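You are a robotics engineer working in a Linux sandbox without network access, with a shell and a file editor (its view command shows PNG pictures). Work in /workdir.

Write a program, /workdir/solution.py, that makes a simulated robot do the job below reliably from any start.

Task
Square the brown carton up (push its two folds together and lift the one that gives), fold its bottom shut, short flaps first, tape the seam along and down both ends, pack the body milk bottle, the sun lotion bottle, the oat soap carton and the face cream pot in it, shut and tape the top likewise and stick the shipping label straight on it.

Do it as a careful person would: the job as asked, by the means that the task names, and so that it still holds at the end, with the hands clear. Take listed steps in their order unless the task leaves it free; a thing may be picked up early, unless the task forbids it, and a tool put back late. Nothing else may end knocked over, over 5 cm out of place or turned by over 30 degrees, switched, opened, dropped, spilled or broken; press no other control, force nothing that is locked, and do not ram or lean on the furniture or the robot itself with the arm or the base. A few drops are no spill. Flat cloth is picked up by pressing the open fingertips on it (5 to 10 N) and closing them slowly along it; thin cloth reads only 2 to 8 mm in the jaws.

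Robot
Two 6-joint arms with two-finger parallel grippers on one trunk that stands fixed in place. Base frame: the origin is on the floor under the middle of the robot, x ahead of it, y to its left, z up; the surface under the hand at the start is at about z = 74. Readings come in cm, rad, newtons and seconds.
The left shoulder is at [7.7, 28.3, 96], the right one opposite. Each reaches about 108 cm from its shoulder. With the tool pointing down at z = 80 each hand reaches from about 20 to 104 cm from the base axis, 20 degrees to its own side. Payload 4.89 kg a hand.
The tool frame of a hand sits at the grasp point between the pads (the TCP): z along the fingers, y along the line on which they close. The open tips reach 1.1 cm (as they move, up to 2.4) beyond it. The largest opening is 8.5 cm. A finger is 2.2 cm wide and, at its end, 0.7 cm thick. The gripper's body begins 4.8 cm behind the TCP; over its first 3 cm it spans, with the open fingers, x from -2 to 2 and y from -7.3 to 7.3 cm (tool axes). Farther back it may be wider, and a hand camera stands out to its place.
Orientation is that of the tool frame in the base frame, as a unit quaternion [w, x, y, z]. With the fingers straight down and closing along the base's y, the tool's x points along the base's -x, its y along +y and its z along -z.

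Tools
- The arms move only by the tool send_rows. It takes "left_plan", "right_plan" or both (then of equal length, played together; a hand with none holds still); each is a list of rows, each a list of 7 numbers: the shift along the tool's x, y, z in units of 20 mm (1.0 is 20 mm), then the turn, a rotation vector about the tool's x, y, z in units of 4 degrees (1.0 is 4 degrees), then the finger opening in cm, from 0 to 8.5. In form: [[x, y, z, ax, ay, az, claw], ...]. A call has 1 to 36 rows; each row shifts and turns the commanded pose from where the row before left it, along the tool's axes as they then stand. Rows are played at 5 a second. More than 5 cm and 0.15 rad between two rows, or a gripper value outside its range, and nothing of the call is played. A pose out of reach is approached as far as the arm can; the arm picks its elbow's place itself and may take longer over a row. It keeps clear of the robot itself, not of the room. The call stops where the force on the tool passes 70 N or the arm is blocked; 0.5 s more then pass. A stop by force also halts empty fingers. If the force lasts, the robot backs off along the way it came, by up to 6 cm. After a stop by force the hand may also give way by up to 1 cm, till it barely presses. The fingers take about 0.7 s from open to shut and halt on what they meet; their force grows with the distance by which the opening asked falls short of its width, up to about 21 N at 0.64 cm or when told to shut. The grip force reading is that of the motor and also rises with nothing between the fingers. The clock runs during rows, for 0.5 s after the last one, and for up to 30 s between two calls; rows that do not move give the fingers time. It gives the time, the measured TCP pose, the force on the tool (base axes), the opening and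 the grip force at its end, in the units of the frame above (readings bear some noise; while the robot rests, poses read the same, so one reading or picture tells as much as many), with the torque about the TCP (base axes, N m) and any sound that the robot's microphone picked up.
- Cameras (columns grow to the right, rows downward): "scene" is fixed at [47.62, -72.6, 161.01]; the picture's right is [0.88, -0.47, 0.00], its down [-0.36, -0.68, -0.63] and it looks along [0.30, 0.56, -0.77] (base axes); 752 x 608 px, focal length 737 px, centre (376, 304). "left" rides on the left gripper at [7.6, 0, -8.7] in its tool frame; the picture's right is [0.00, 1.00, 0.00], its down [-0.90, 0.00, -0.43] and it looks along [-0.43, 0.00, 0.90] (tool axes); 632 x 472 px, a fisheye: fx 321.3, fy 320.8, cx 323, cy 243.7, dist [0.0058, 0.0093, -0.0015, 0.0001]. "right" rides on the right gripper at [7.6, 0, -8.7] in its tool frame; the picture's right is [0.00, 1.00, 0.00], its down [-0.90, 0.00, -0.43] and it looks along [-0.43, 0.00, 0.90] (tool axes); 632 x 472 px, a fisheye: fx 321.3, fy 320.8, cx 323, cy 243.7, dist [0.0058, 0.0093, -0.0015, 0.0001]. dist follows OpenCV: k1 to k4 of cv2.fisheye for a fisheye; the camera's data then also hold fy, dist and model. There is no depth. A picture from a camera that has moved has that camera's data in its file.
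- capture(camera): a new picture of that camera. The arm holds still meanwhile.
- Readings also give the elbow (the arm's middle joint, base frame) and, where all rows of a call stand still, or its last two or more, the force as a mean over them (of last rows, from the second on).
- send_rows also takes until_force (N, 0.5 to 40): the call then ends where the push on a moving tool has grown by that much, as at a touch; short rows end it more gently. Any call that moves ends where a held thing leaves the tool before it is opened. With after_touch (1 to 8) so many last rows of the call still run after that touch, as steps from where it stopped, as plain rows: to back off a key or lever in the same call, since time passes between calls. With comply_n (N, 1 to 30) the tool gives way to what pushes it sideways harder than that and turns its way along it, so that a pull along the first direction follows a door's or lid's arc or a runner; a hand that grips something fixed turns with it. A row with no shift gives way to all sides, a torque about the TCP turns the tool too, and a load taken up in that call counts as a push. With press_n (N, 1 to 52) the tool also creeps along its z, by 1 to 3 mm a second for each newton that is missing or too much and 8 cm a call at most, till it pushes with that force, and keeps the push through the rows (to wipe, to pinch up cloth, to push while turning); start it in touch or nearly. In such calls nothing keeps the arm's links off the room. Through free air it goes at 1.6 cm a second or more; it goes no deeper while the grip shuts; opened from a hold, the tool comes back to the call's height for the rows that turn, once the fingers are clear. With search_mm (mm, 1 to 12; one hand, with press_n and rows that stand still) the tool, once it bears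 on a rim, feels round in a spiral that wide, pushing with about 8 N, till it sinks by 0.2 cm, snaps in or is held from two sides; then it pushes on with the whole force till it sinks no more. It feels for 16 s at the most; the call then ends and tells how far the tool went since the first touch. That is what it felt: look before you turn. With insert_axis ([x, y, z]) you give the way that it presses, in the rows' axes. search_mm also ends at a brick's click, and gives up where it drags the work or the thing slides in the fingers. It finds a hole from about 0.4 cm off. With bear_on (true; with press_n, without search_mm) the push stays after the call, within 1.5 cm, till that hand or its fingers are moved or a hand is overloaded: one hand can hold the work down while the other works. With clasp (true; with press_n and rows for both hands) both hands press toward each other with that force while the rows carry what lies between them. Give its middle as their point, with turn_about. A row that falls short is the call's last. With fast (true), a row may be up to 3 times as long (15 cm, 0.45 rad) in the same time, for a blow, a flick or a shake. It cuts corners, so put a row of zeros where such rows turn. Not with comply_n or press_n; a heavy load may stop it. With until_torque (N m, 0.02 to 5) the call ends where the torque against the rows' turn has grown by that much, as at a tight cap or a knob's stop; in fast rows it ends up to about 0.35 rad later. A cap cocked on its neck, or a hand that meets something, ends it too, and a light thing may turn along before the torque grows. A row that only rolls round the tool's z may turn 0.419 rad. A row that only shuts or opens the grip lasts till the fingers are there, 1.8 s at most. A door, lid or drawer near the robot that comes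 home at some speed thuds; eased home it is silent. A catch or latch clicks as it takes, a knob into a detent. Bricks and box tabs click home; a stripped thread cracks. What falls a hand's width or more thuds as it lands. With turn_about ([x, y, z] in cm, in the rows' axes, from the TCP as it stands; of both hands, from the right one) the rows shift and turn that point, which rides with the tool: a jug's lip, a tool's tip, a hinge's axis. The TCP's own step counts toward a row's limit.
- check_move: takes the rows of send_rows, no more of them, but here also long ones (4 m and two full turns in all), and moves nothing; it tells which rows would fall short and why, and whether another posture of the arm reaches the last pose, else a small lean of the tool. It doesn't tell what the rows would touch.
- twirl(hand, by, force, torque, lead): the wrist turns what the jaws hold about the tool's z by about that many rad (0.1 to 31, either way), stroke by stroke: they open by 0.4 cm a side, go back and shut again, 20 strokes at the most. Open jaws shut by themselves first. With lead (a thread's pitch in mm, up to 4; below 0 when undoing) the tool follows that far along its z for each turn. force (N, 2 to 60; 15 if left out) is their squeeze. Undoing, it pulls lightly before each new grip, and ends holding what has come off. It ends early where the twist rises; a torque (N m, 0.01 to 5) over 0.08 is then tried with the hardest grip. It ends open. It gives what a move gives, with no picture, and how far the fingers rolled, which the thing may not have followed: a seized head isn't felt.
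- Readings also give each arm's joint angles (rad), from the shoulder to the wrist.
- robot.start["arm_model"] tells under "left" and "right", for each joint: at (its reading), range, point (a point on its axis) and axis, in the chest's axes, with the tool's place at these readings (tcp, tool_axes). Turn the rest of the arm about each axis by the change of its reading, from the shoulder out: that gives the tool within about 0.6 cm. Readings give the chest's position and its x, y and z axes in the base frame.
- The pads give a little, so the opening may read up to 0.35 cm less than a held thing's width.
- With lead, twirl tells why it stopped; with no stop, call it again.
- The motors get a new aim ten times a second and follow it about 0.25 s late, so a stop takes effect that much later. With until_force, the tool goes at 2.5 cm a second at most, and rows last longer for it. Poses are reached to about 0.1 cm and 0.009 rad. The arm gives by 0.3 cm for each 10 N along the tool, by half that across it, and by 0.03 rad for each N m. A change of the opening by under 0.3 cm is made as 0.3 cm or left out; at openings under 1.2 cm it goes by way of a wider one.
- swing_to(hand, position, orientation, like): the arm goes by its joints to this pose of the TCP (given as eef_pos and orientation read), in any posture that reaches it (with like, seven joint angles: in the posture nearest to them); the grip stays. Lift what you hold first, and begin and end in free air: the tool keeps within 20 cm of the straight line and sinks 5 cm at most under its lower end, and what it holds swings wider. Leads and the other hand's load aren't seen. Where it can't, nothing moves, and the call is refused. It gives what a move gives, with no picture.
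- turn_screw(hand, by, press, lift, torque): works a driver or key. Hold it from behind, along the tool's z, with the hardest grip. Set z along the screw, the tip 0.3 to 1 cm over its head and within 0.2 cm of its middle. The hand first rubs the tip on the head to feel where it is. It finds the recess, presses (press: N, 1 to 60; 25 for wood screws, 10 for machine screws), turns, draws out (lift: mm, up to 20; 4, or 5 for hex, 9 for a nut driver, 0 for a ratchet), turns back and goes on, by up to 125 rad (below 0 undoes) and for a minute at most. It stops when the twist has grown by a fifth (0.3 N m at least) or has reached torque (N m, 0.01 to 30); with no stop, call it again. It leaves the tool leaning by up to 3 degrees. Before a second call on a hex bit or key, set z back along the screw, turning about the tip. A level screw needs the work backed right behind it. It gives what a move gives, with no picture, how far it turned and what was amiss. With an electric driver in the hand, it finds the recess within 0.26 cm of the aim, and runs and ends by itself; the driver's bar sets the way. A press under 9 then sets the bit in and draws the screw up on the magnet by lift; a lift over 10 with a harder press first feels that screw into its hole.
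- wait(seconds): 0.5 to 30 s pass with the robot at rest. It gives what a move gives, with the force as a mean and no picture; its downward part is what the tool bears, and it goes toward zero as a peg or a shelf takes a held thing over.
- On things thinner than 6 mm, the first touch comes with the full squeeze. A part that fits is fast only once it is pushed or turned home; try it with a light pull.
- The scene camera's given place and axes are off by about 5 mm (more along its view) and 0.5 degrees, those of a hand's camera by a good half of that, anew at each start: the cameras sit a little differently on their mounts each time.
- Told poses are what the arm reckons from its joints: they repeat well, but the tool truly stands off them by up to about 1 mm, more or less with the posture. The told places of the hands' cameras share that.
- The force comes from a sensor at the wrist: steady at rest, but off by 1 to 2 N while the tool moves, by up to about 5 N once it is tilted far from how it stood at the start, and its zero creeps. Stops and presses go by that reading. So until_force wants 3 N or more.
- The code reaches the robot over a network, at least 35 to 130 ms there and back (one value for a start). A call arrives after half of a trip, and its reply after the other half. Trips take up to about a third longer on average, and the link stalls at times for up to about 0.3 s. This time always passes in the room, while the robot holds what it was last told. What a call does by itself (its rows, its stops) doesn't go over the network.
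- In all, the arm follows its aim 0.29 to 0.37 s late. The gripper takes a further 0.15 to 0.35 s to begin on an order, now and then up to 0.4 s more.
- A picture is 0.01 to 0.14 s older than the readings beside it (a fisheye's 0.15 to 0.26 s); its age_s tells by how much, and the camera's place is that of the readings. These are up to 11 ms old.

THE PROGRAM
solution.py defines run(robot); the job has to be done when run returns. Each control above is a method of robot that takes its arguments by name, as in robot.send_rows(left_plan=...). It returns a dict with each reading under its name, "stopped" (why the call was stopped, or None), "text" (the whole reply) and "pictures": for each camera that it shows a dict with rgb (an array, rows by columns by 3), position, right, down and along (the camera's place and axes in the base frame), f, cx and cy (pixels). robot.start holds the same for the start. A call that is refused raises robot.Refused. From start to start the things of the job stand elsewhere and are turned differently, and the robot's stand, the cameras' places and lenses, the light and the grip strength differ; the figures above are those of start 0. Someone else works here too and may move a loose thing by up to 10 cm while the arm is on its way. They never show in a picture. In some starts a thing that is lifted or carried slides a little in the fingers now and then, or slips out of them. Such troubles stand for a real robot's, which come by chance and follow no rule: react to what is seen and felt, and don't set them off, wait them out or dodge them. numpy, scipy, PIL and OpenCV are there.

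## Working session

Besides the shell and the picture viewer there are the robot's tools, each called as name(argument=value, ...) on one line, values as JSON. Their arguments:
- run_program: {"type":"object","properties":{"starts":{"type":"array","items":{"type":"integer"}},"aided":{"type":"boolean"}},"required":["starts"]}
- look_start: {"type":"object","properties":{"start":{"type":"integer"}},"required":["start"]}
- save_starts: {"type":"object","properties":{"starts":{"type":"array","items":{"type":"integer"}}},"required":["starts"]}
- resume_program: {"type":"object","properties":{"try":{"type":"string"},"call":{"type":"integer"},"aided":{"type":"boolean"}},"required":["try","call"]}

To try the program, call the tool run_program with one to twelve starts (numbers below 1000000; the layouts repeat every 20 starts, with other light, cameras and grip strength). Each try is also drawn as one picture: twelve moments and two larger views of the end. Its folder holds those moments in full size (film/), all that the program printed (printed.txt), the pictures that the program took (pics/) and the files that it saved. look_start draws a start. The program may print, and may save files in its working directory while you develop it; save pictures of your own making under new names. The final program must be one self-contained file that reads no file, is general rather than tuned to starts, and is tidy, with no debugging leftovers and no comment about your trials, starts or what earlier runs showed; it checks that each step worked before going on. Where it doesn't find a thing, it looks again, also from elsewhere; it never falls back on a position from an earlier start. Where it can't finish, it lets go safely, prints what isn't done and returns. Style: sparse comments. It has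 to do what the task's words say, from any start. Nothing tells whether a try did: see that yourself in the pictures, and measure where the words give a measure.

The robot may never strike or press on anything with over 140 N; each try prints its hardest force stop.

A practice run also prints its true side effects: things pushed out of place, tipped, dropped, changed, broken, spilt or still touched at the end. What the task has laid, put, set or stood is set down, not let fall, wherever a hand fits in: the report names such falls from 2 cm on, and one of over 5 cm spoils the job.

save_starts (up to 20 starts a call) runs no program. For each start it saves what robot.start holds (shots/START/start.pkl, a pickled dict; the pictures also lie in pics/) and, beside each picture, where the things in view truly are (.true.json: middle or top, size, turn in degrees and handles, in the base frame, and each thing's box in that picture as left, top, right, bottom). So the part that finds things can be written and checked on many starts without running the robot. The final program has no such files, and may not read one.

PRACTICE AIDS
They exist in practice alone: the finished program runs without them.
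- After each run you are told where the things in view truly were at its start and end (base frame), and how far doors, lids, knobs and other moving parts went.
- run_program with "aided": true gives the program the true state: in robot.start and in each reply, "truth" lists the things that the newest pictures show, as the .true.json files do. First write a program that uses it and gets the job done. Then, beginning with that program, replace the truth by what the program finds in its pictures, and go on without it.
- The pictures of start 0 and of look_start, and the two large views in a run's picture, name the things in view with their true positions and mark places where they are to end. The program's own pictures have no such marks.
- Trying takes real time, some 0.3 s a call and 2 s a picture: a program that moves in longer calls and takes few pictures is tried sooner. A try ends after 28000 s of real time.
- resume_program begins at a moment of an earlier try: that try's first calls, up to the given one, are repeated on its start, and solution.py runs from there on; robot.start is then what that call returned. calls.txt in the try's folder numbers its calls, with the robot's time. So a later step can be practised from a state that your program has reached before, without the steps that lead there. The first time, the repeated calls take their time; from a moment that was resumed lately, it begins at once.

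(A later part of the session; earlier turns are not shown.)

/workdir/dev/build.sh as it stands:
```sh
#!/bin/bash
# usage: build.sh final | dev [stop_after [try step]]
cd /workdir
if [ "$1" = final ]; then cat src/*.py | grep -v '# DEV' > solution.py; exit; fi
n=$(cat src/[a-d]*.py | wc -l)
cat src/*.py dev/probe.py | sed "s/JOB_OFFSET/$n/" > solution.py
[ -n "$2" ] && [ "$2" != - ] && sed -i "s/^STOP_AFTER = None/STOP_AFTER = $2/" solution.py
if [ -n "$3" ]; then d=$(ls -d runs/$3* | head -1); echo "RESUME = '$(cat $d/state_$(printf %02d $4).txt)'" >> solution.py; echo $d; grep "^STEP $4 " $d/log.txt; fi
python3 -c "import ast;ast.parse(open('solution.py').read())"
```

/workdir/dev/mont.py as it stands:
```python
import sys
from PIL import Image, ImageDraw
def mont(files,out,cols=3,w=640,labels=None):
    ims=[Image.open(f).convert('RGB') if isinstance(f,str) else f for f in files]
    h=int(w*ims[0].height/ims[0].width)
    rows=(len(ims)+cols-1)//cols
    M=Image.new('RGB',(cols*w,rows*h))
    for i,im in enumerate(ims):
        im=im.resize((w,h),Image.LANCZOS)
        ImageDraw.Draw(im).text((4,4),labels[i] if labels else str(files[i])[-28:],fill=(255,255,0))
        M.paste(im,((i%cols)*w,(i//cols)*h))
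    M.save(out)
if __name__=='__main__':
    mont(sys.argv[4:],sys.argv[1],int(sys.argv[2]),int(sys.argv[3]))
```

run_program(starts=[210,211,212,213,214,215,216,217,218,219])

```text
start 210: the program ran to its end; ended at 979 s after 462 calls; force stops 0; side effects: none; picture: runs/049_start210/film.png
truly, at the start (base frame, cm): body milk bottle middle [87.5, 38.8, 75.7], turned -98.0 degrees; brown carton inside top [70.2, 7.8, 81.8], turned -75.0 degrees; sun lotion bottle middle [86.3, 30.5, 75.7], turned -98.0 degrees; oat soap carton middle [73.6, 40.9, 75.9], turned -98.0 degrees; face cream pot middle [72.4, 32.6, 76.4], turned -98.0 degrees; shipping label middle [77.4, -46.7, 81.5], turned -119.0 degrees; red tape gun middle [77.5, -30.4, 76.9], turned 0.0 degrees; brown carton right bottom flap middle [71.2, -11.1, 74.4], turned to -0.0 degrees (shut 90.0, open 0.0); brown carton back bottom flap middle [69.9, -7.8, 75.1], turned to 0.0 degrees (shut 90.0, open 0.0); brown carton right wall middle [79.4, -8.9, 74.4], turned to 2.0 degrees (shut 90.0, open 0.0); brown carton back wall middle [78.5, -5.5, 75.1], turned to 178.0 degrees (shut 90.0, open 0.0); brown carton right top flap middle [87.6, -6.6, 74.4], turned to -0.0 degrees (shut 90.0, open 0.0); label feeder middle [79.6, -47.9, 77.7], turned -119.0 degrees; brown carton back top flap middle [87.0, -3.1, 75.1], turned to 0.0 degrees (shut 90.0, open 0.0); yellow kit tray middle [80.4, 35.6, 74.9], turned -98.0 degrees; brown carton front bottom flap middle [66.0, 6.6, 74.2], turned to 0.0 degrees (shut 90.0, open 0.0)
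truly, at the end (base frame, cm): brown carton middle [67.5, -6.9, 79.2], turned 160.0 degrees; shipping label middle [69.3, -2.6, 84.7], turned -111.0 degrees; brown carton back top flap middle [70.8, 4.2, 84.5], turned to 87.2 degrees (shut 90.0, open 0.0); brown carton front top flap middle [68.8, -3.3, 84.3], turned to 90.4 degrees (shut 90.0, open 0.0); brown carton left top flap middle [76.7, -2.2, 83.7], turned to 93.6 degrees (shut 90.0, open 0.0); brown carton right top flap middle [62.9, 3.1, 83.8], turned to 91.2 degrees (shut 90.0, open 0.0); brown carton back wall middle [72.1, 7.8, 79.2], turned to 92.6 degrees (shut 90.0, open 0.0); red tape gun middle [78.5, -30.3, 76.9], turned 0.0 degrees; brown carton left wall middle [80.3, -3.3, 79.2], turned to 87.4 degrees (shut 90.0, open 0.0); brown carton right wall middle [59.3, 4.3, 79.2], turned to 87.4 degrees (shut 90.0, open 0.0)
truly, parts that move: brown carton right bottom flap turns from 90 (shut) to 0 (open) degrees: -0 at the start, -0.6 to 149.3 on the way, 89.7 at the end; brown carton back bottom flap turns from 90 (shut) to 0 (open) degrees: 0 at the start, 0 to 90.3 on the way, 90 at the end; brown carton right wall turns from 90 (shut) to 0 (open) degrees: 2 at the start, 2 to 135 on the way, 87.4 at the end; brown carton back wall turns from 90 (shut) to 0 (open) degrees: 178 at the start, 45 to 178 on the way, 92.6 at the end; brown carton right top flap turns from 90 (shut) to 0 (open) degrees: -0 at the start, -0 to 146.3 on the way, 91.2 at the end; brown carton back top flap turns from 90 (shut) to 0 (open) degrees: 0 at the start, -106.3 to 90.3 on the way, 87.2 at the end; brown carton front bottom flap turns from 90 (shut) to 0 (open) degrees: 0 at the start, 0 to 90.3 on the way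, 90 at the end; brown carton left wall turns from 90 (shut) to 0 (open) degrees: 2 at the start, 2 to 135 on the way, 87.4 at the end
Trying again: the thing slipped out of the fingers
Trying again: the thing slipped out of the fingers
The carton is packed, taped and labelled.

start 211: the program ran to its end; ended at 909 s after 427 calls; force stops 0; side effects: none; picture: runs/049_start211/film.png
truly, at the start (base frame, cm): brown carton middle [64.4, 2.9, 74.2], turned -17.0 degrees; body milk bottle middle [72.9, 33.1, 75.7], turned 118.0 degrees; brown carton inside top [63.1, -1.4, 81.8], turned -17.0 degrees; sun lotion bottle middle [68.9, 40.6, 75.7], turned 118.0 degrees; oat soap carton middle [85.3, 39.7, 75.9], turned 118.0 degrees; face cream pot middle [81.3, 47.2, 76.4], turned 118.0 degrees; shipping label middle [64.6, -43.8, 81.5], turned -111.0 degrees; brown carton left bottom flap middle [58.6, -4.2, 74.8], turned to 0.0 degrees (shut 90.0, open 0.0); brown carton front bottom flap middle [61.8, -5.6, 74.2], turned to 0.0 degrees (shut 90.0, open 0.0); brown carton left wall middle [61.0, 3.9, 74.8], turned to 2.0 degrees (shut 90.0, open 0.0); yellow kit tray middle [76.7, 39.9, 74.9], turned 118.0 degrees; brown carton back bottom flap middle [76.2, -9.9, 75.1], turned to 0.0 degrees (shut 90.0, open 0.0); brown carton left top flap middle [63.4, 12.1, 74.8], turned to 0.0 degrees (shut 90.0, open 0.0); brown carton front top flap middle [66.9, 11.4, 74.2], turned to 0.0 degrees (shut 90.0, open 0.0); brown carton back wall middle [78.7, -1.4, 75.1], turned to 178.0 degrees (shut 90.0, open 0.0); red tape gun middle [75.4, -24.7, 76.9], turned 21.0 degrees
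truly, at the end (base frame, cm): brown carton middle [58.1, -7.1, 79.2], turned 160.0 degrees; shipping label middle [59.8, -2.8, 84.5], turned -110.0 degrees; brown carton left top flap middle [67.3, -2.5, 83.9], turned to 89.9 degrees (shut 90.0, open 0.0); brown carton back top flap middle [61.5, 3.9, 84.3], turned to 90.2 degrees (shut 90.0, open 0.0); brown carton front top flap middle [59.4, -3.5, 84.3], turned to 90.2 degrees (shut 90.0, open 0.0); red tape gun middle [75.5, -24.5, 76.9], turned 22.0 degrees; brown carton back wall middle [62.8, 7.5, 79.2], turned to 92.6 degrees (shut 90.0, open 0.0); brown carton left wall middle [70.9, -3.7, 79.2], turned to 87.4 degrees (shut 90.0, open 0.0); brown carton right top flap middle [53.6, 2.9, 83.9], turned to 89.9 degrees (shut 90.0, open 0.0)
truly, parts that move: brown carton left bottom flap turns from 90 (shut) to 0 (open) degrees: 0 at the start, -0.6 to 149.4 on the way, 89.7 at the end; brown carton front bottom flap turns from 90 (shut) to 0 (open) degrees: 0 at the start, -0.2 to 90.3 on the way, 90 at the end; brown carton left wall turns from 90 (shut) to 0 (open) degrees: 2 at the start, 2 to 134.8 on the way, 87.4 at the end; brown carton back bottom flap turns from 90 (shut) to 0 (open) degrees: 0 at the start, -0.2 to 90.3 on the way, 90 at the end; brown carton left top flap turns from 90 (shut) to 0 (open) degrees: 0 at the start, 0 to 147.6 on the way, 89.9 at the end; brown carton front top flap turns from 90 (shut) to 0 (open) degrees: 0 at the start, -105.4 to 90.3 on the way, 90.2 at the end; brown carton back wall turns from 90 (shut) to 0 (open) degrees: 178 at the start, 45.2 to 178 on the way, 92.6 at the end; brown carton right bottom flap turns from 90 (shut) to 0 (open) degrees: -0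 at the start, -0.2 to 149.9 on the way, 89.7 at the end
The carton is packed, taped and labelled.

start 212: the program ran to its end; ended at 841 s after 416 calls; force stops 0; side effects: none; picture: runs/049_start212/film.png
truly, at the start (base frame, cm): brown carton middle [68.0, 2.2, 74.2], turned -66.0 degrees; body milk bottle middle [74.5, 43.0, 75.7], turned 27.0 degrees; brown carton inside top [63.9, 0.4, 81.8], turned -66.0 degrees; sun lotion bottle middle [82.0, 46.8, 75.7], turned 27.0 degrees; oat soap carton middle [80.9, 30.5, 75.9], turned 27.0 degrees; face cream pot middle [88.4, 34.3, 76.4], turned 27.0 degrees; shipping label middle [69.8, -46.6, 81.5], turned -110.0 degrees; brown carton back bottom flap middle [66.0, -15.1, 75.1], turned to 0.0 degrees (shut 90.0, open 0.0); brown carton back wall middle [74.1, -11.5, 75.1], turned to 178.0 degrees (shut 90.0, open 0.0); brown carton front bottom flap middle [59.9, -1.4, 74.2], turned to 0.0 degrees (shut 90.0, open 0.0); brown carton left bottom flap middle [58.8, 2.0, 74.8], turned to 0.0 degrees (shut 90.0, open 0.0); brown carton left wall middle [66.6, 5.4, 74.8], turned to 2.0 degrees (shut 90.0, open 0.0); brown carton back top flap middle [82.2, -7.9, 75.1], turned to 0.0 degrees (shut 90.0, open 0.0); brown carton front top flap middle [76.1, 5.8, 74.2], turned to 0.0 degrees (shut 90.0, open 0.0); brown carton left top flap middle [74.3, 8.9, 74.8], turned to 0.0 degrees (shut 90.0, open 0.0); red tape gun middle [79.6, -28.5, 76.9], turned -2.0 degrees
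truly, at the end (base frame, cm): brown carton middle [61.3, -6.3, 79.2], turned 160.0 degrees; shipping label middle [63.0, -1.6, 84.5], turned -110.0 degrees; brown carton back top flap middle [64.6, 4.8, 84.3], turned to 90.2 degrees (shut 90.0, open 0.0); brown carton left top flap middle [70.5, -1.6, 83.9], turned to 89.9 degrees (shut 90.0, open 0.0); brown carton front top flap middle [62.6, -2.7, 84.3], turned to 90.2 degrees (shut 90.0, open 0.0); brown carton back wall middle [65.9, 8.4, 79.2], turned to 92.5 degrees (shut 90.0, open 0.0); brown carton right top flap middle [56.7, 3.6, 83.9], turned to 89.9 degrees (shut 90.0, open 0.0); red tape gun middle [79.8, -28.2, 76.9], turned 0.0 degrees; brown carton left wall middle [74.2, -2.7, 79.2], turned to 87.5 degrees (shut 90.0, open 0.0)
truly, parts that move: brown carton back bottom flap turns from 90 (shut) to 0 (open) degrees: 0 at the start, 0 to 90.4 on the way, 90 at the end; brown carton back wall turns from 90 (shut) to 0 (open) degrees: 178 at the start, 45 to 178 on the way, 92.5 at the end; brown carton front bottom flap turns from 90 (shut) to 0 (open) degrees: 0 at the start, 0 to 90.3 on the way, 90 at the end; brown carton left bottom flap turns from 90 (shut) to 0 (open) degrees: 0 at the start, -0.3 to 149.3 on the way, 89.7 at the end; brown carton left wall turns from 90 (shut) to 0 (open) degrees: 2 at the start, 2 to 135 on the way, 87.5 at the end; brown carton back top flap turns from 90 (shut) to 0 (open) degrees: 0 at the start, -106.2 to 90.3 on the way, 90.2 at the end; brown carton front top flap turns from 90 (shut) to 0 (open) degrees: 0 at the start, -105.3 to 90.3 on the way, 90.2 at the end; brown carton left top flap turns from 90 (shut) to 0 (open) degrees: 0 at the start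, 0 to 146.4 on the way, 89.9 at the end
The carton is packed, taped and labelled.

start 213: the program ran to its end; ended at 852 s after 399 calls; force stops 0; side effects: none; picture: runs/049_start213/film.png
truly, at the start (base frame, cm): brown carton middle [70.2, 7.3, 74.2], turned -111.0 degrees; body milk bottle middle [71.8, 36.1, 75.7], turned -152.0 degrees; brown carton inside top [66.0, 8.9, 81.8], turned -111.0 degrees; sun lotion bottle middle [64.4, 32.2, 75.7], turned -152.0 degrees; oat soap carton middle [65.2, 48.5, 75.9], turned -152.0 degrees; face cream pot middle [57.8, 44.6, 76.4], turned -152.0 degrees; shipping label middle [66.9, -48.3, 81.5], turned -92.0 degrees; brown carton back bottom flap middle [56.6, -3.6, 75.1], turned to 0.0 degrees (shut 90.0, open 0.0); brown carton right bottom flap middle [55.7, -7.0, 74.4], turned to -0.0 degrees (shut 90.0, open 0.0); brown carton back wall middle [64.9, -6.7, 75.1], turned to 178.0 degrees (shut 90.0, open 0.0); brown carton right wall middle [63.7, -10.0, 74.4], turned to 2.0 degrees (shut 90.0, open 0.0); yellow kit tray middle [65.0, 39.9, 74.9], turned -152.0 degrees; brown carton back top flap middle [73.2, -9.8, 75.1], turned to 0.0 degrees (shut 90.0, open 0.0); brown carton right top flap middle [71.6, -13.0, 74.4], turned to -0.0 degrees (shut 90.0, open 0.0); brown carton front bottom flap middle [61.9, 10.5, 74.2], turned to 0.0 degrees (shut 90.0, open 0.0); red tape gun middle [64.7, -30.6, 76.9], turned -6.0 degrees
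truly, at the end (base frame, cm): brown carton middle [57.3, -6.9, 79.2], turned 160.0 degrees; shipping label middle [59.0, -2.6, 84.5], turned -111.0 degrees; brown carton left top flap middle [66.5, -2.2, 83.9], turned to 89.9 degrees (shut 90.0, open 0.0); brown carton back top flap middle [60.6, 4.1, 84.3], turned to 90.2 degrees (shut 90.0, open 0.0); brown carton front top flap middle [58.6, -3.3, 84.3], turned to 90.2 degrees (shut 90.0, open 0.0); red tape gun middle [64.9, -30.3, 76.9], turned -5.0 degrees; brown carton back wall middle [61.9, 7.7, 79.2], turned to 92.5 degrees (shut 90.0, open 0.0); brown carton left wall middle [70.1, -3.4, 79.2], turned to 87.5 degrees (shut 90.0, open 0.0); brown carton right top flap middle [52.7, 3.0, 83.9], turned to 89.9 degrees (shut 90.0, open 0.0)
truly, parts that move: brown carton back bottom flap turns from 90 (shut) to 0 (open) degrees: 0 at the start, 0 to 90.3 on the way, 90 at the end; brown carton right bottom flap turns from 90 (shut) to 0 (open) degrees: -0 at the start, -0 to 149.3 on the way, 89.7 at the end; brown carton back wall turns from 90 (shut) to 0 (open) degrees: 178 at the start, 45 to 178 on the way, 92.5 at the end; brown carton right wall turns from 90 (shut) to 0 (open) degrees: 2 at the start, 2 to 135 on the way, 87.5 at the end; brown carton back top flap turns from 90 (shut) to 0 (open) degrees: 0 at the start, -105.4 to 90.3 on the way, 90.2 at the end; brown carton right top flap turns from 90 (shut) to 0 (open) degrees: -0 at the start, -0 to 145.6 on the way, 89.9 at the end; brown carton front bottom flap turns from 90 (shut) to 0 (open) degrees: 0 at the start, 0 to 90.3 on the way, 90 at the end; brown carton left wall turns from 90 (shut) to 0 (open) degrees: 2 at the start,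 2 to 135 on the way, 87.5 at the end
The carton is packed, taped and labelled.

start 214: the program ran to its end; ended at 867 s after 403 calls; force stops 0; side effects: none; picture: runs/049_start214/film.png
truly, at the start (base frame, cm): brown carton middle [62.6, 3.7, 74.2], turned -127.0 degrees; body milk bottle middle [64.3, 30.5, 75.7], turned 81.0 degrees; brown carton inside top [59.0, 6.4, 81.8], turned -127.0 degrees; sun lotion bottle middle [65.6, 38.8, 75.7], turned 81.0 degrees; oat soap carton middle [78.2, 28.3, 75.9], turned 81.0 degrees; face cream pot middle [79.5, 36.6, 76.4], turned 81.0 degrees; shipping label middle [63.9, -44.1, 81.5], turned -127.0 degrees; brown carton back wall middle [53.6, -8.3, 75.1], turned to 178.0 degrees (shut 90.0, open 0.0); brown carton back top flap middle [60.8, -13.6, 75.1], turned to 0.0 degrees (shut 90.0, open 0.0); brown carton back bottom flap middle [46.5, -3.1, 75.1], turned to 0.0 degrees (shut 90.0, open 0.0); brown carton right bottom flap middle [44.7, -6.1, 74.4], turned to -0.0 degrees (shut 90.0, open 0.0); red tape gun middle [65.0, -27.3, 76.9], turned -9.0 degrees; brown carton front top flap middle [69.7, -1.6, 74.2], turned to 0.0 degrees (shut 90.0, open 0.0); brown carton left wall middle [64.7, 6.5, 74.8], turned to 2.0 degrees (shut 90.0, open 0.0); brown carton left top flap middle [71.5, 1.5, 74.8], turned to 0.0 degrees (shut 90.0, open 0.0); brown carton front bottom flap middle [55.4, 9.0, 74.2], turned to 0.0 degrees (shut 90.0, open 0.0)
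truly, at the end (base frame, cm): brown carton middle [57.5, -6.9, 79.2], turned 160.0 degrees; shipping label middle [59.1, -2.5, 84.5], turned -111.0 degrees; brown carton back top flap middle [60.9, 4.1, 84.3], turned to 90.2 degrees (shut 90.0, open 0.0); brown carton left top flap middle [66.7, -2.3, 83.9], turned to 90.0 degrees (shut 90.0, open 0.0); brown carton front top flap middle [58.8, -3.3, 84.3], turned to 90.3 degrees (shut 90.0, open 0.0); red tape gun middle [65.2, -27.2, 76.9], turned -8.0 degrees; brown carton back wall middle [62.2, 7.7, 79.2], turned to 92.5 degrees (shut 90.0, open 0.0); brown carton right top flap middle [53.0, 3.1, 83.9], turned to 90.4 degrees (shut 90.0, open 0.0); brown carton left wall middle [70.3, -3.4, 79.2], turned to 87.5 degrees (shut 90.0, open 0.0)
truly, parts that move: brown carton back wall turns from 90 (shut) to 0 (open) degrees: 178 at the start, 45 to 178 on the way, 92.5 at the end; brown carton back top flap turns from 90 (shut) to 0 (open) degrees: 0 at the start, -106.5 to 90.3 on the way, 90.2 at the end; brown carton back bottom flap turns from 90 (shut) to 0 (open) degrees: 0 at the start, 0 to 90.4 on the way, 90 at the end; brown carton right bottom flap turns from 90 (shut) to 0 (open) degrees: -0 at the start, -0.3 to 150.8 on the way, 89.7 at the end; brown carton front top flap turns from 90 (shut) to 0 (open) degrees: 0 at the start, -105.9 to 90.4 on the way, 90.3 at the end; brown carton left wall turns from 90 (shut) to 0 (open) degrees: 2 at the start, 2 to 135 on the way, 87.5 at the end; brown carton left top flap turns from 90 (shut) to 0 (open) degrees: 0 at the start, 0 to 147.5 on the way, 90 at the end; brown carton front bottom flap turns from 90 (shut) to 0 (open) degrees: 0 at the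 start, 0 to 90.4 on the way, 90 at the end
The carton is packed, taped and labelled.

start 215: the program ran to its end; ended at 939 s after 438 calls; force stops 0; side effects: none; picture: runs/049_start215/film.png
truly, at the start (base frame, cm): brown carton middle [68.7, 20.7, 74.2], turned -86.0 degrees; body milk bottle middle [74.7, 42.4, 75.7], turned -179.0 degrees; brown carton inside top [64.3, 20.4, 81.8], turned -86.0 degrees; sun lotion bottle middle [66.3, 42.2, 75.7], turned -179.0 degrees; oat soap carton middle [74.5, 56.4, 75.9], turned -179.0 degrees; face cream pot middle [66.1, 56.3, 76.4], turned -179.0 degrees; shipping label middle [61.3, -32.3, 81.5], turned -108.0 degrees; brown carton right bottom flap middle [61.5, 1.6, 74.4], turned to -0.0 degrees (shut 90.0, open 0.0); brown carton back bottom flap middle [60.8, 5.1, 75.1], turned to 0.0 degrees (shut 90.0, open 0.0); brown carton left bottom flap middle [60.0, 23.6, 74.8], turned to 0.0 degrees (shut 90.0, open 0.0); brown carton right wall middle [69.9, 2.2, 74.4], turned to 2.0 degrees (shut 90.0, open 0.0); brown carton back wall middle [69.7, 5.7, 75.1], turned to 178.0 degrees (shut 90.0, open 0.0); red tape gun middle [74.5, -11.4, 76.9], turned -7.0 degrees; brown carton front bottom flap middle [59.9, 20.1, 74.2], turned to 0.0 degrees (shut 90.0, open 0.0); yellow kit tray middle [70.4, 48.8, 74.9], turned -179.0 degrees; brown carton left wall middle [68.5, 24.2, 74.8], turned to 2.0 degrees (shut 90.0, open 0.0)
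truly, at the end (base frame, cm): brown carton middle [56.5, 1.0, 79.2], turned 160.0 degrees; shipping label middle [58.1, 5.5, 84.5], turned -112.0 degrees; brown carton back top flap middle [59.9, 12.0, 84.3], turned to 90.2 degrees (shut 90.0, open 0.0); brown carton left top flap middle [65.8, 5.6, 83.9], turned to 90.0 degrees (shut 90.0, open 0.0); brown carton front top flap middle [57.9, 4.6, 84.3], turned to 90.3 degrees (shut 90.0, open 0.0); brown carton back wall middle [61.3, 15.6, 79.2], turned to 92.5 degrees (shut 90.0, open 0.0); brown carton right top flap middle [52.0, 11.0, 83.9], turned to 90.0 degrees (shut 90.0, open 0.0); brown carton left wall middle [69.4, 4.5, 79.2], turned to 87.5 degrees (shut 90.0, open 0.0); label feeder middle [63.6, -33.1, 77.7], turned -108.0 degrees; red tape gun middle [74.6, -10.9, 76.9], turned -7.0 degrees
truly, parts that move: brown carton right bottom flap turns from 90 (shut) to 0 (open) degrees: -0 at the start, -0.3 to 151.1 on the way, 89.7 at the end; brown carton back bottom flap turns from 90 (shut) to 0 (open) degrees: 0 at the start, 0 to 90.4 on the way, 90 at the end; brown carton left bottom flap turns from 90 (shut) to 0 (open) degrees: 0 at the start, -0.1 to 149.6 on the way, 89.7 at the end; brown carton right wall turns from 90 (shut) to 0 (open) degrees: 2 at the start, 2 to 135 on the way, 87.5 at the end; brown carton back wall turns from 90 (shut) to 0 (open) degrees: 178 at the start, 45 to 178 on the way, 92.5 at the end; brown carton front bottom flap turns from 90 (shut) to 0 (open) degrees: 0 at the start, 0 to 90.3 on the way, 90 at the end; brown carton left wall turns from 90 (shut) to 0 (open) degrees: 2 at the start, 2 to 135 on the way, 87.5 at the end; brown carton left top flap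 turns from 90 (shut) to 0 (open) degrees: 0 at the start, 0 to 147.3 on the way, 90 at the end
Trying again: the thing slipped out of the fingers
The carton is packed, taped and labelled.

start 216: the program ran to its end; ended at 913 s after 447 calls; force stops 0; side effects: none; picture: runs/049_start216/film.png
truly, at the start (base frame, cm): brown carton middle [58.9, 8.6, 74.2], turned -12.0 degrees; body milk bottle middle [50.2, 44.4, 75.7], turned -1.0 degrees; brown carton inside top [57.9, 4.2, 81.8], turned -12.0 degrees; sun lotion bottle middle [58.6, 44.3, 75.7], turned -1.0 degrees; oat soap carton middle [49.9, 30.4, 75.9], turned -1.0 degrees; face cream pot middle [58.3, 30.2, 76.4], turned -1.0 degrees; shipping label middle [56.8, -47.2, 81.5], turned -120.0 degrees; brown carton left bottom flap middle [53.6, 1.0, 74.8], turned to 0.0 degrees (shut 90.0, open 0.0); yellow kit tray middle [54.3, 37.8, 74.9], turned -1.0 degrees; brown carton front bottom flap middle [57.0, -0.1, 74.2], turned to 0.0 degrees (shut 90.0, open 0.0); brown carton back bottom flap middle [71.6, -3.3, 75.1], turned to 0.0 degrees (shut 90.0, open 0.0); brown carton left wall middle [55.4, 9.3, 74.8], turned to 2.0 degrees (shut 90.0, open 0.0); red tape gun middle [67.2, -24.4, 76.9], turned -22.0 degrees; brown carton right bottom flap middle [75.1, -3.7, 74.4], turned to -0.0 degrees (shut 90.0, open 0.0); brown carton back wall middle [73.5, 5.4, 75.1], turned to 178.0 degrees (shut 90.0, open 0.0); brown carton left top flap middle [57.2, 17.6, 74.8], turned to 0.0 degrees (shut 90.0, open 0.0)
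truly, at the end (base frame, cm): brown carton middle [61.0, -10.6, 86.6], turned -9.0 degrees; body milk bottle middle [50.2, 44.4, 75.7], turned -1.0 degrees; brown carton inside top [62.2, -3.1, 91.1], turned -9.0 degrees; sun lotion bottle middle [58.6, 44.2, 75.7], turned -1.0 degrees; oat soap carton middle [49.8, 30.4, 75.9], turned -1.0 degrees; face cream pot middle [58.2, 30.2, 76.4], turned -1.0 degrees; shipping label middle [56.8, -47.2, 81.5], turned -120.0 degrees; red tape gun middle [65.2, -22.9, 76.9], turned -19.0 degrees; brown carton back bottom flap middle [62.2, 0.9, 91.7], turned to 90.2 degrees (shut 90.0, open 0.0); brown carton front top flap middle [61.0, -10.6, 77.8], turned to 1.1 degrees (shut 90.0, open 0.0); brown carton front bottom flap middle [61.6, -6.9, 91.7], turned to 90.3 degrees (shut 90.0, open 0.0); brown carton right bottom flap middle [69.2, -4.3, 91.3], turned to 91.1 degrees (shut 90.0, open 0.0); brown carton left bottom flap middle [54.6, -1.7, 91.3], turned to 90.8 degrees (shut 90.0, open 0.0); brown carton back wall middle [62.8, 4.6, 86.6], turned to 87.6 degrees (shut 90.0, open 0.0); brown carton right wall middle [72.9, -4.7, 86.6], turned to 92.4 degrees (shut 90.0, open 0.0); brown carton left wall middle [50.9, -1.2, 86.6], turned to 92.4 degrees (shut 90.0, open 0.0)
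truly, parts that move: brown carton left bottom flap turns from 90 (shut) to 0 (open) degrees: 0 at the start, 0 to 149.8 on the way, 90.8 at the end; brown carton front bottom flap turns from 90 (shut) to 0 (open) degrees: 0 at the start, 0 to 90.5 on the way, 90.3 at the end; brown carton back bottom flap turns from 90 (shut) to 0 (open) degrees: 0 at the start, 0 to 90.4 on the way, 90.2 at the end; brown carton left wall turns from 90 (shut) to 0 (open) degrees: 2 at the start, 2 to 135 on the way, 92.4 at the end; brown carton right bottom flap turns from 90 (shut) to 0 (open) degrees: -0 at the start, -0.2 to 150 on the way, 91.1 at the end; brown carton back wall turns from 90 (shut) to 0 (open) degrees: 178 at the start, 45 to 178 on the way, 87.6 at the end; brown carton left top flap turns from 90 (shut) to 0 (open) degrees: 0 at the start, 0 to 0.6 on the way, 0.1 at the end; brown carton back top flap turns from 90 (shut) to 0 (open) degrees: 0 at the start, -2.6 to 2 on the way, -0.3 at the end
Trying again: the roller doesn't bear on the carton
Trying again: the roller doesn't bear on the carton
Trying again: the roller doesn't bear on the carton
Trying again: the roller doesn't bear on the carton
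Could not tape the bottom: the roller doesn't bear on the carton.
Not done: tape the bottom; put the tape gun back; tip the carton on its end; set it upright; spread the top flaps; pack the body milk bottle; pack the sun lotion bottle; pack the oat soap carton; pack the face cream pot; fold the top's short flaps; fold the top's long flaps; tape the top; put the tape gun back; lay the label on; press the label down; take the hands away.

start 217: the program ran to its end; ended at 925 s after 434 calls; force stops 0; side effects: none; picture: runs/049_start217/film.png
truly, at the start (base frame, cm): brown carton middle [66.0, 16.7, 74.2], turned 9.0 degrees; body milk bottle middle [86.6, 52.1, 75.7], turned -89.0 degrees; brown carton inside top [66.7, 12.3, 81.8], turned 9.0 degrees; sun lotion bottle middle [86.7, 43.7, 75.7], turned -89.0 degrees; oat soap carton middle [72.6, 52.0, 75.9], turned -89.0 degrees; face cream pot middle [72.7, 43.6, 76.4], turned -89.0 degrees; shipping label middle [65.8, -34.5, 81.5], turned -102.0 degrees; brown carton left bottom flap middle [63.8, 7.8, 74.8], turned to 0.0 degrees (shut 90.0, open 0.0); brown carton front bottom flap middle [67.4, 8.0, 74.2], turned to 0.0 degrees (shut 90.0, open 0.0); brown carton left wall middle [62.5, 16.2, 74.8], turned to 2.0 degrees (shut 90.0, open 0.0); red tape gun middle [72.0, -15.5, 76.9], turned -5.0 degrees; brown carton left top flap middle [61.2, 24.6, 74.8], turned to 0.0 degrees (shut 90.0, open 0.0); brown carton back bottom flap middle [82.2, 10.2, 75.1], turned to 0.0 degrees (shut 90.0, open 0.0); brown carton front top flap middle [64.7, 25.5, 74.2], turned to 0.0 degrees (shut 90.0, open 0.0); brown carton back wall middle [80.8, 19.0, 75.1], turned to 178.0 degrees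 (shut 90.0, open 0.0); label feeder middle [68.2, -35.0, 77.7], turned -102.0 degrees
truly, at the end (base frame, cm): brown carton middle [58.7, -4.3, 79.2], turned 160.0 degrees; shipping label middle [60.3, 0.1, 84.5], turned -111.0 degrees; brown carton back top flap middle [62.0, 6.8, 84.3], turned to 90.2 degrees (shut 90.0, open 0.0); brown carton left top flap middle [67.9, 0.4, 83.9], turned to 90.0 degrees (shut 90.0, open 0.0); brown carton back wall middle [63.3, 10.3, 79.2], turned to 92.5 degrees (shut 90.0, open 0.0); brown carton front top flap middle [60.0, -0.7, 84.3], turned to 90.3 degrees (shut 90.0, open 0.0); brown carton right top flap middle [54.1, 5.7, 83.9], turned to 90.0 degrees (shut 90.0, open 0.0); red tape gun middle [72.2, -15.0, 76.9], turned -5.0 degrees; label feeder middle [68.2, -35.0, 77.7], turned -102.0 degrees; brown carton left wall middle [71.5, -0.8, 79.2], turned to 87.5 degrees (shut 90.0, open 0.0)
truly, parts that move: brown carton left bottom flap turns from 90 (shut) to 0 (open) degrees: 0 at the start, -0.1 to 149.8 on the way, 89.7 at the end; brown carton front bottom flap turns from 90 (shut) to 0 (open) degrees: 0 at the start, 0 to 90.3 on the way, 90 at the end; brown carton left wall turns from 90 (shut) to 0 (open) degrees: 2 at the start, 2 to 135 on the way, 87.5 at the end; brown carton left top flap turns from 90 (shut) to 0 (open) degrees: 0 at the start, 0 to 146.4 on the way, 90 at the end; brown carton back bottom flap turns from 90 (shut) to 0 (open) degrees: 0 at the start, 0 to 90.4 on the way, 90 at the end; brown carton front top flap turns from 90 (shut) to 0 (open) degrees: 0 at the start, -105.4 to 90.3 on the way, 90.3 at the end; brown carton back wall turns from 90 (shut) to 0 (open) degrees: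 178 at the start, 45 to 178 on the way, 92.5 at the end; brown carton back top flap turns from 90 (shut) to 0 (open) degrees: 0 at the start, -105.7 to 90.3 on the way, 90.2 at the end
The carton is packed, taped and labelled.

start 218: the program ran to its end; ended at 862 s after 400 calls; force stops 0; side effects: none; picture: runs/049_start218/film.png
truly, at the start (base frame, cm): brown carton middle [54.8, 6.2, 74.2], turned -90.0 degrees; body milk bottle middle [53.1, 27.8, 75.7], turned 111.0 degrees; brown carton inside top [50.3, 6.2, 81.8], turned -90.0 degrees; sun lotion bottle middle [50.1, 35.7, 75.7], turned 111.0 degrees; oat soap carton middle [66.2, 32.9, 75.9], turned 111.0 degrees; face cream pot middle [63.2, 40.7, 76.4], turned 111.0 degrees; shipping label middle [56.3, -44.0, 81.5], turned -90.0 degrees; brown carton back top flap middle [63.7, -8.8, 75.1], turned to 0.0 degrees (shut 90.0, open 0.0); brown carton right top flap middle [63.3, -12.3, 74.4], turned to -0.0 degrees (shut 90.0, open 0.0); brown carton back wall middle [54.8, -8.8, 75.1], turned to 178.0 degrees (shut 90.0, open 0.0); brown carton right wall middle [54.8, -12.3, 74.4], turned to 2.0 degrees (shut 90.0, open 0.0); yellow kit tray middle [57.7, 34.1, 74.9], turned 111.0 degrees; brown carton front top flap middle [63.7, 6.2, 74.2], turned to 0.0 degrees (shut 90.0, open 0.0); brown carton left top flap middle [63.3, 9.7, 74.8], turned to 0.0 degrees (shut 90.0, open 0.0); brown carton back bottom flap middle [45.9, -8.8, 75.1], turned to 0.0 degrees (shut 90.0, open 0.0); brown carton right bottom flap middle [46.3, -12.3, 74.4], turned to -0.0 degrees (shut 90.0, open 0.0)
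truly, at the end (base frame, cm): brown carton middle [56.8, -6.8, 79.2], turned 159.0 degrees; shipping label middle [58.6, -2.5, 84.5], turned -111.0 degrees; brown carton back top flap middle [60.3, 4.2, 84.3], turned to 90.2 degrees (shut 90.0, open 0.0); brown carton left top flap middle [66.1, -2.3, 83.9], turned to 90.0 degrees (shut 90.0, open 0.0); brown carton front top flap middle [58.2, -3.3, 84.3], turned to 90.3 degrees (shut 90.0, open 0.0); brown carton back wall middle [61.7, 7.7, 79.2], turned to 92.5 degrees (shut 90.0, open 0.0); brown carton right top flap middle [52.4, 3.2, 83.9], turned to 90.0 degrees (shut 90.0, open 0.0); red tape gun middle [56.8, -29.2, 76.9], turned 0.0 degrees; brown carton left wall middle [69.7, -3.5, 79.2], turned to 87.5 degrees (shut 90.0, open 0.0)
truly, parts that move: brown carton back top flap turns from 90 (shut) to 0 (open) degrees: 0 at the start, -105 to 90.3 on the way, 90.2 at the end; brown carton right top flap turns from 90 (shut) to 0 (open) degrees: -0 at the start, -0 to 147 on the way, 90 at the end; brown carton back wall turns from 90 (shut) to 0 (open) degrees: 178 at the start, 45 to 178 on the way, 92.5 at the end; brown carton right wall turns from 90 (shut) to 0 (open) degrees: 2 at the start, 2 to 135 on the way, 87.5 at the end; brown carton front top flap turns from 90 (shut) to 0 (open) degrees: 0 at the start, -106.6 to 90.3 on the way, 90.3 at the end; brown carton left top flap turns from 90 (shut) to 0 (open) degrees: 0 at the start, 0 to 147.4 on the way, 90 at the end; brown carton back bottom flap turns from 90 (shut) to 0 (open) degrees: 0 at the start, 0 to 90.4 on the way, 90 at the end; brown carton right bottom flap turns from 90 (shut) to 0 (open) degrees: -0 at the start, -0.2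 to 149.8 on the way, 89.7 at the end
The carton is packed, taped and labelled.

start 219: the program ran to its end; ended at 1033 s after 488 calls; force stops 0; side effects: none; picture: runs/049_start219/film.png
truly, at the start (base frame, cm): brown carton middle [54.8, 6.2, 74.2], turned -90.0 degrees; body milk bottle middle [60.8, 31.9, 75.7], turned 95.0 degrees; brown carton inside top [50.3, 6.2, 81.8], turned -90.0 degrees; sun lotion bottle middle [60.1, 40.3, 75.7], turned 95.0 degrees; oat soap carton middle [74.8, 33.2, 75.9], turned 95.0 degrees; face cream pot middle [74.1, 41.6, 76.4], turned 95.0 degrees; shipping label middle [56.3, -44.0, 81.5], turned -90.0 degrees; brown carton back wall middle [54.8, -8.8, 75.1], turned to 178.0 degrees (shut 90.0, open 0.0); brown carton back top flap middle [63.7, -8.8, 75.1], turned to 0.0 degrees (shut 90.0, open 0.0); brown carton back bottom flap middle [45.9, -8.8, 75.1], turned to 0.0 degrees (shut 90.0, open 0.0); yellow kit tray middle [67.0, 36.7, 74.9], turned 95.0 degrees; brown carton front top flap middle [63.7, 6.2, 74.2], turned to 0.0 degrees (shut 90.0, open 0.0); brown carton left wall middle [54.8, 9.7, 74.8], turned to 2.0 degrees (shut 90.0, open 0.0); brown carton front bottom flap middle [45.9, 6.2, 74.2], turned to 0.0 degrees (shut 90.0, open 0.0); red tape gun middle [56.8, -29.5, 76.9], turned 0.0 degrees; brown carton left top flap middle [63.3, 9.7, 74.8], turned to 0.0 degrees (shut 90.0, open 0.0)
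truly, at the end (base frame, cm): brown carton middle [57.5, -6.8, 79.2], turned 160.0 degrees; shipping label middle [59.6, -3.1, 84.5], turned -116.0 degrees; brown carton back top flap middle [61.0, 4.2, 84.3], turned to 90.1 degrees (shut 90.0, open 0.0); brown carton front top flap middle [58.8, -3.2, 84.3], turned to 90.3 degrees (shut 90.0, open 0.0); brown carton left top flap middle [66.7, -2.2, 83.9], turned to 90.0 degrees (shut 90.0, open 0.0); brown carton right top flap middle [53.0, 3.2, 83.9], turned to 90.0 degrees (shut 90.0, open 0.0); brown carton back wall middle [62.3, 7.8, 79.2], turned to 92.3 degrees (shut 90.0, open 0.0); brown carton left wall middle [70.4, -3.4, 79.2], turned to 87.7 degrees (shut 90.0, open 0.0); brown carton right wall middle [49.4, 4.4, 79.2], turned to 87.7 degrees (shut 90.0, open 0.0); red tape gun middle [56.9, -29.8, 76.9], turned 0.0 degrees; label feeder middle [58.8, -44.0, 77.7], turned -90.0 degrees; leaflet middle [94.8, -4.0, 87.3], turned -90.0 degrees
truly, parts that move: brown carton back wall turns from 90 (shut) to 0 (open) degrees: 178 at the start, 45.1 to 178 on the way, 92.3 at the end; brown carton back top flap turns from 90 (shut) to 0 (open) degrees: 0 at the start, -105.6 to 90.3 on the way, 90.1 at the end; brown carton back bottom flap turns from 90 (shut) to 0 (open) degrees: 0 at the start, 0 to 90.3 on the way, 90 at the end; brown carton front top flap turns from 90 (shut) to 0 (open) degrees: 0 at the start, -105.4 to 90.3 on the way, 90.3 at the end; brown carton left wall turns from 90 (shut) to 0 (open) degrees: 2 at the start, 2 to 134.9 on the way, 87.7 at the end; brown carton front bottom flap turns from 90 (shut) to 0 (open) degrees: 0 at the start, 0 to 90.3 on the way, 90 at the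 end; brown carton left top flap turns from 90 (shut) to 0 (open) degrees: 0 at the start, 0 to 147.5 on the way, 90 at the end; brown carton left bottom flap turns from 90 (shut) to 0 (open) degrees: 0 at the start, -0.3 to 147 on the way, 89.7 at the end
Trying again: it doesn't lie flat and straight
Trying again: it doesn't lie flat and straight
Trying again: it doesn't lie flat and straight
Trying again: it doesn't lie flat and straight
Could not press the label down: it doesn't lie flat and straight.
Not done: press the label down; take the hands away.
```

View /workdir/runs/049_start216/film.png

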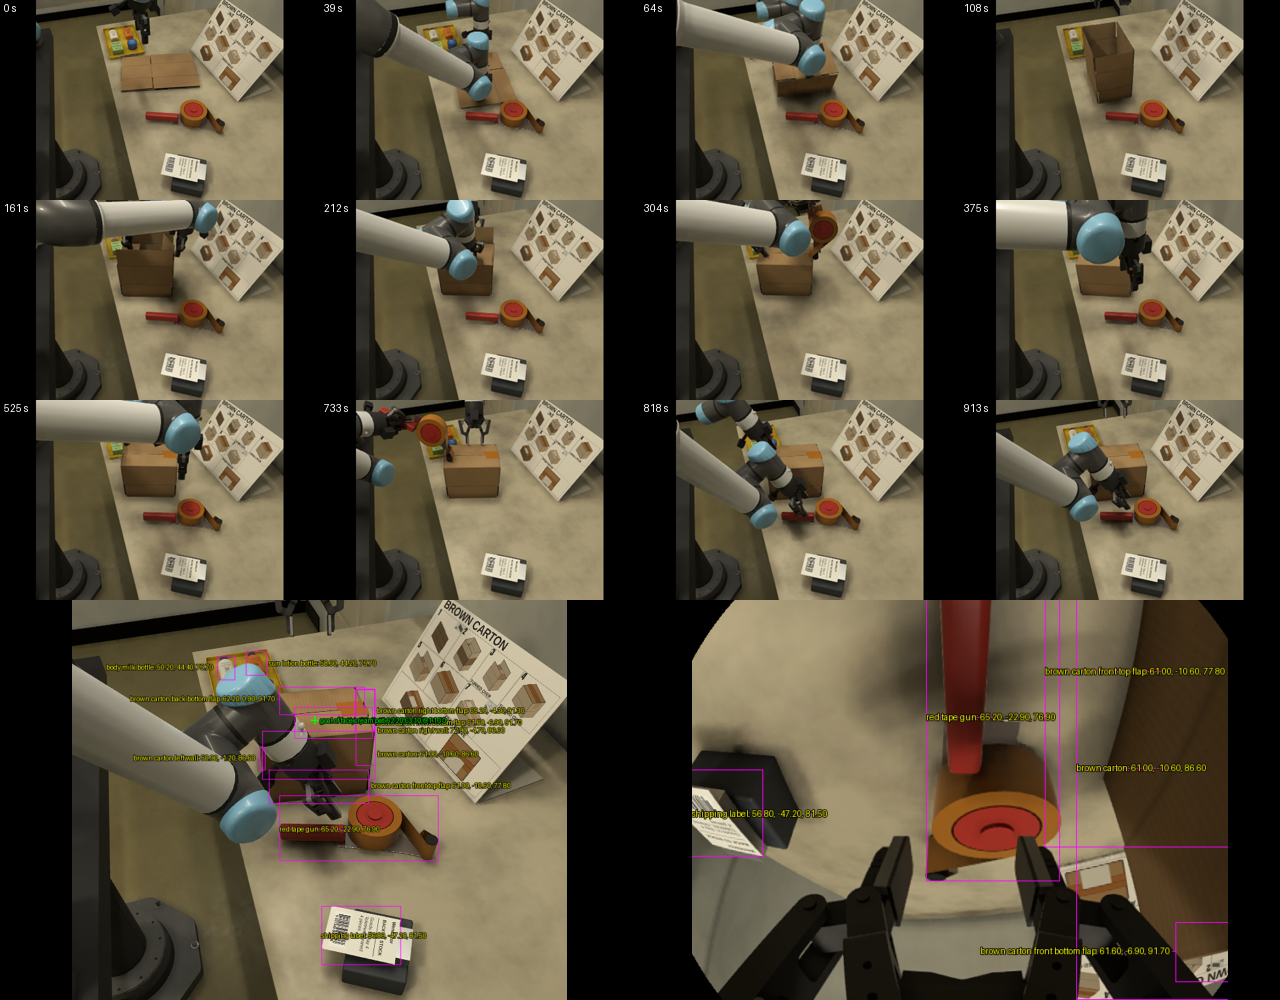

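```bash
cd /workdir; ls runs/049_start216/pics | grep png | tr '\n' ' '; sed -n 100,175p runs/049_start216/calls.txt | cut -c1-60 | tr '\n' ';'
```

```text
000_left.png 000_right.png 000_scene.png 003_left.png 004_right.png 008_left.png 009_right.png 019_left.png 020_right.png 030_left.png 031_right.png 051_left.png 052_right.png 065_left.png 066_right.png 078_left.png 079_right.png 102_left.png 103_right.png 124_left.png 125_right.png 128_right.png 134_right.png 143_left.png 146_left.png 191_left.png 192_right.png 195_right.png 199_right.png 202_left.png 203_right.png 206_right.png 212_right.png 221_left.png 224_left.png 227_left.png 266_left.png 267_right.png 270_right.png 273_right.png 276_left.png 277_right.png 280_right.png 286_right.png 294_left.png 297_left.png 301_left.png 343_left.png 344_right.png 347_right.png 350_right.png 353_left.png 354_right.png 358_right.png 363_right.png 371_left.png 374_left.png 378_left.png 419_left.png 420_right.png 424_left.png 425_right.png 428_left.png 429_right.png 432_right.png 435_right.png 438_left.png 439_right.png 442_right.png 448_right.png 456_left.png 459_left.png 462_left.png 100 253.7 s capture;101 258.0 s send_rows;102 261.6 s send_rows;103 263.9 s send_rows;104 265.0 s wait;105 265.0 s capture;106 268.9 s send_rows;107 270.6 s send_rows;108 271.7 s wait;109 276.4 s send_rows;110 280.6 s send_rows;111 282.3 s send_rows;112 283.4 s wait;113 283.4 s capture;114 284.4 s send_rows;115 285.5 s wait;116 285.6 s capture;117 287.5 s send_rows;118 288.6 s wait;119 291.1 s send_rows;120 292.2 s wait;121 293.3 s send_rows;122 294.4 s wait;123 297.9 s send_rows;124 300.5 s send_rows;125 301.6 s send_rows;126 302.7 s wait;127 303.6 s send_rows;128 304.7 s wait;129 305.6 s send_rows;130 306.6 s wait;131 309.4 s send_rows;132 311.2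 s send_rows;133 312.2 s wait;134 317.2 s send_rows;135 320.1 s send_rows;136 326.9 s send_rows;137 329.8 s send_rows;138 330.9 s wait;139 332.6 s send_rows;140 333.7 s wait;141 334.8 s send_rows;142 335.9 s wait;143 337.0 s send_rows;144 338.1 s wait;145 339.2 s send_rows;146 340.2 s wait;147 342.6 s send_rows;148 344.4 s send_rows;149 345.9 s send_rows;150 350.8 s send_rows;151 353.8 s send_rows;152 355.6 s send_rows;153 357.1 s send_rows;154 362.9 s send_rows;155 363.9 s wait;156 364.0 s capture;157 364.1 s capture;158 370.0 s send_rows;159 371.0 s wait;160 371.1 s capture;161 373.5 s send_rows;162 374.5 s wait;163 374.6 s capture;164 381.2 s send_rows;165 382.2 s wait;166 382.3 s capture;167 382.4 s capture;168 386.9 s send_rows;169 387.9 s wait;170 388.0 s capture;171 392.3 s send_rows;172 395.0 s send_rows;173 397.3 s send_rows;174 398.4 s wait;175 398.5 s capture;
```

```bash
cd /workdir; cd runs/049_start216/pics; python3 ../../../dev/mont.py ../../../view/a.png 4 400 124_left.png 125_right.png 143_left.png 146_left.png 191_left.png 192_right.png 202_left.png 203_right.png 266_left.png 267_right.png 343_left.png 344_right.png 419_left.png 420_right.png 424_left.png 425_right.png
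```

```text
(no output)
```

View /workdir/view/a.png

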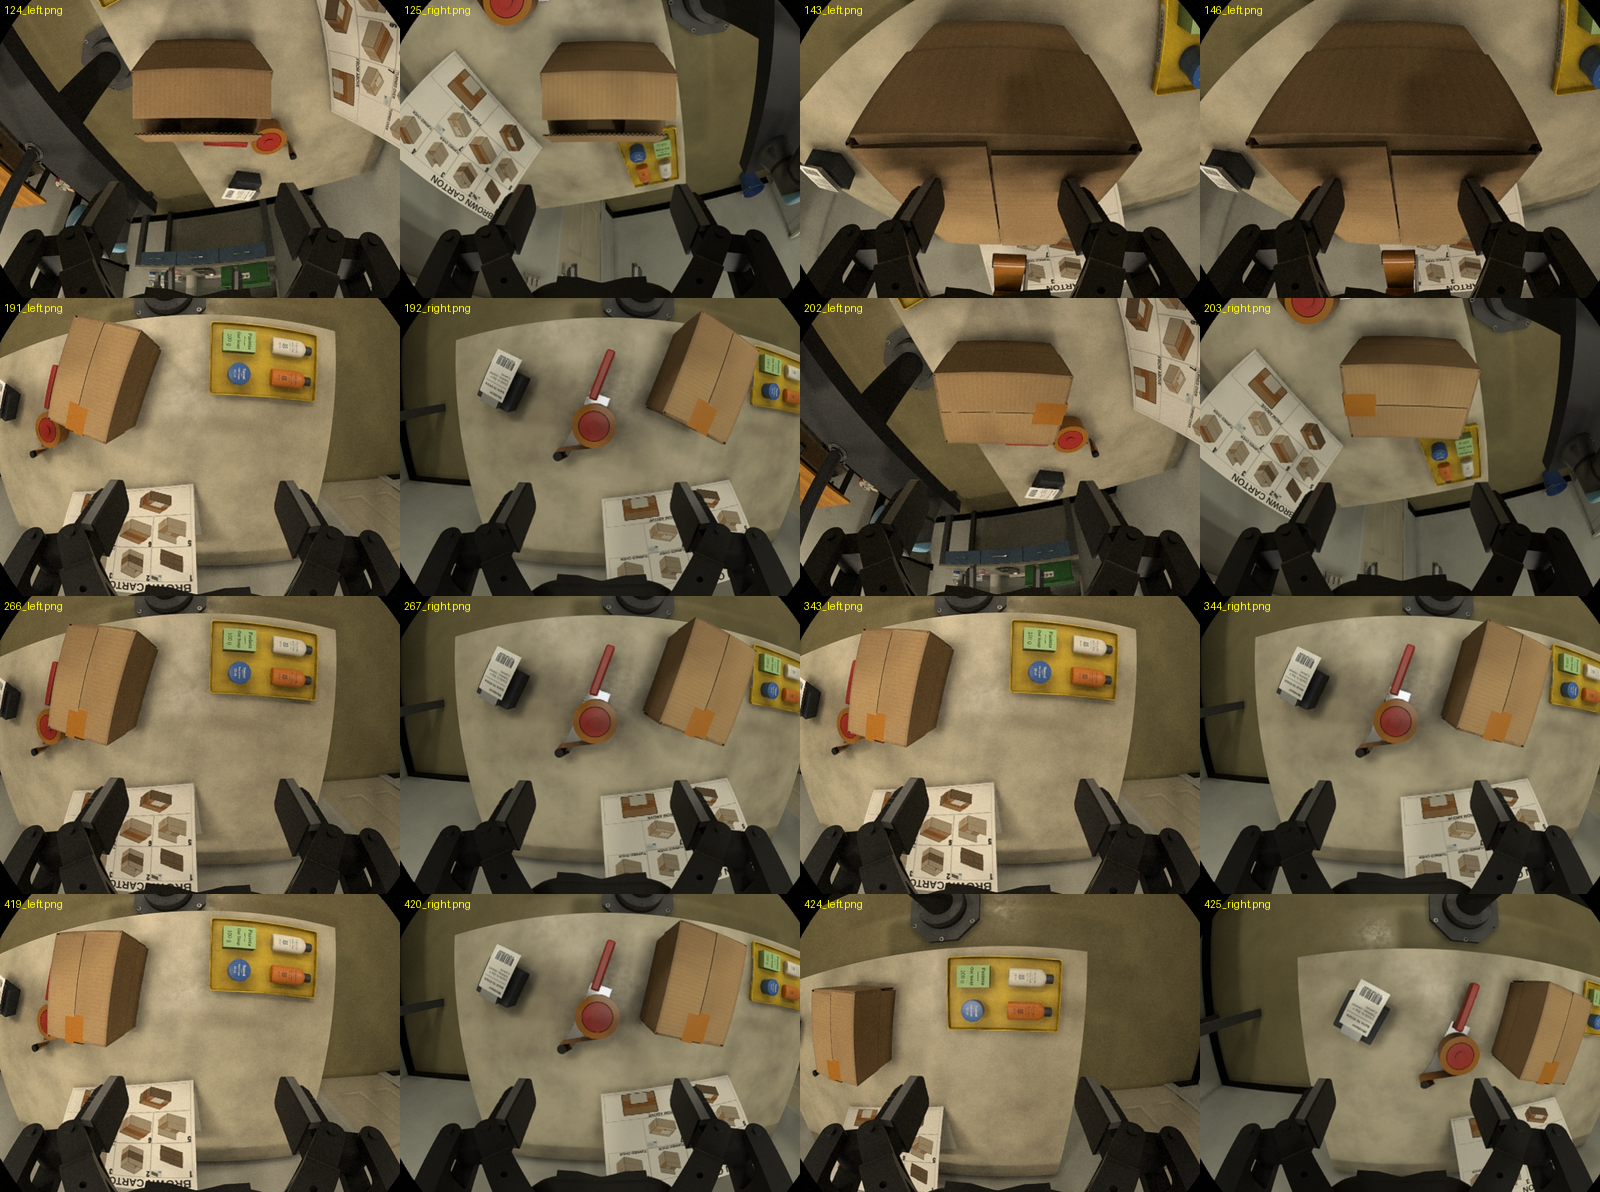

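```bash
cd /workdir; cp solution.py dev/final_049.py; dev/build.sh dev -; tail -3 solution.py
```

```text
    except Exception:
        log(traceback.format_exc()); print(traceback.format_exc()[-600:])
    log('END call %d, %.0f s' % (P.calls, P.clock))
```

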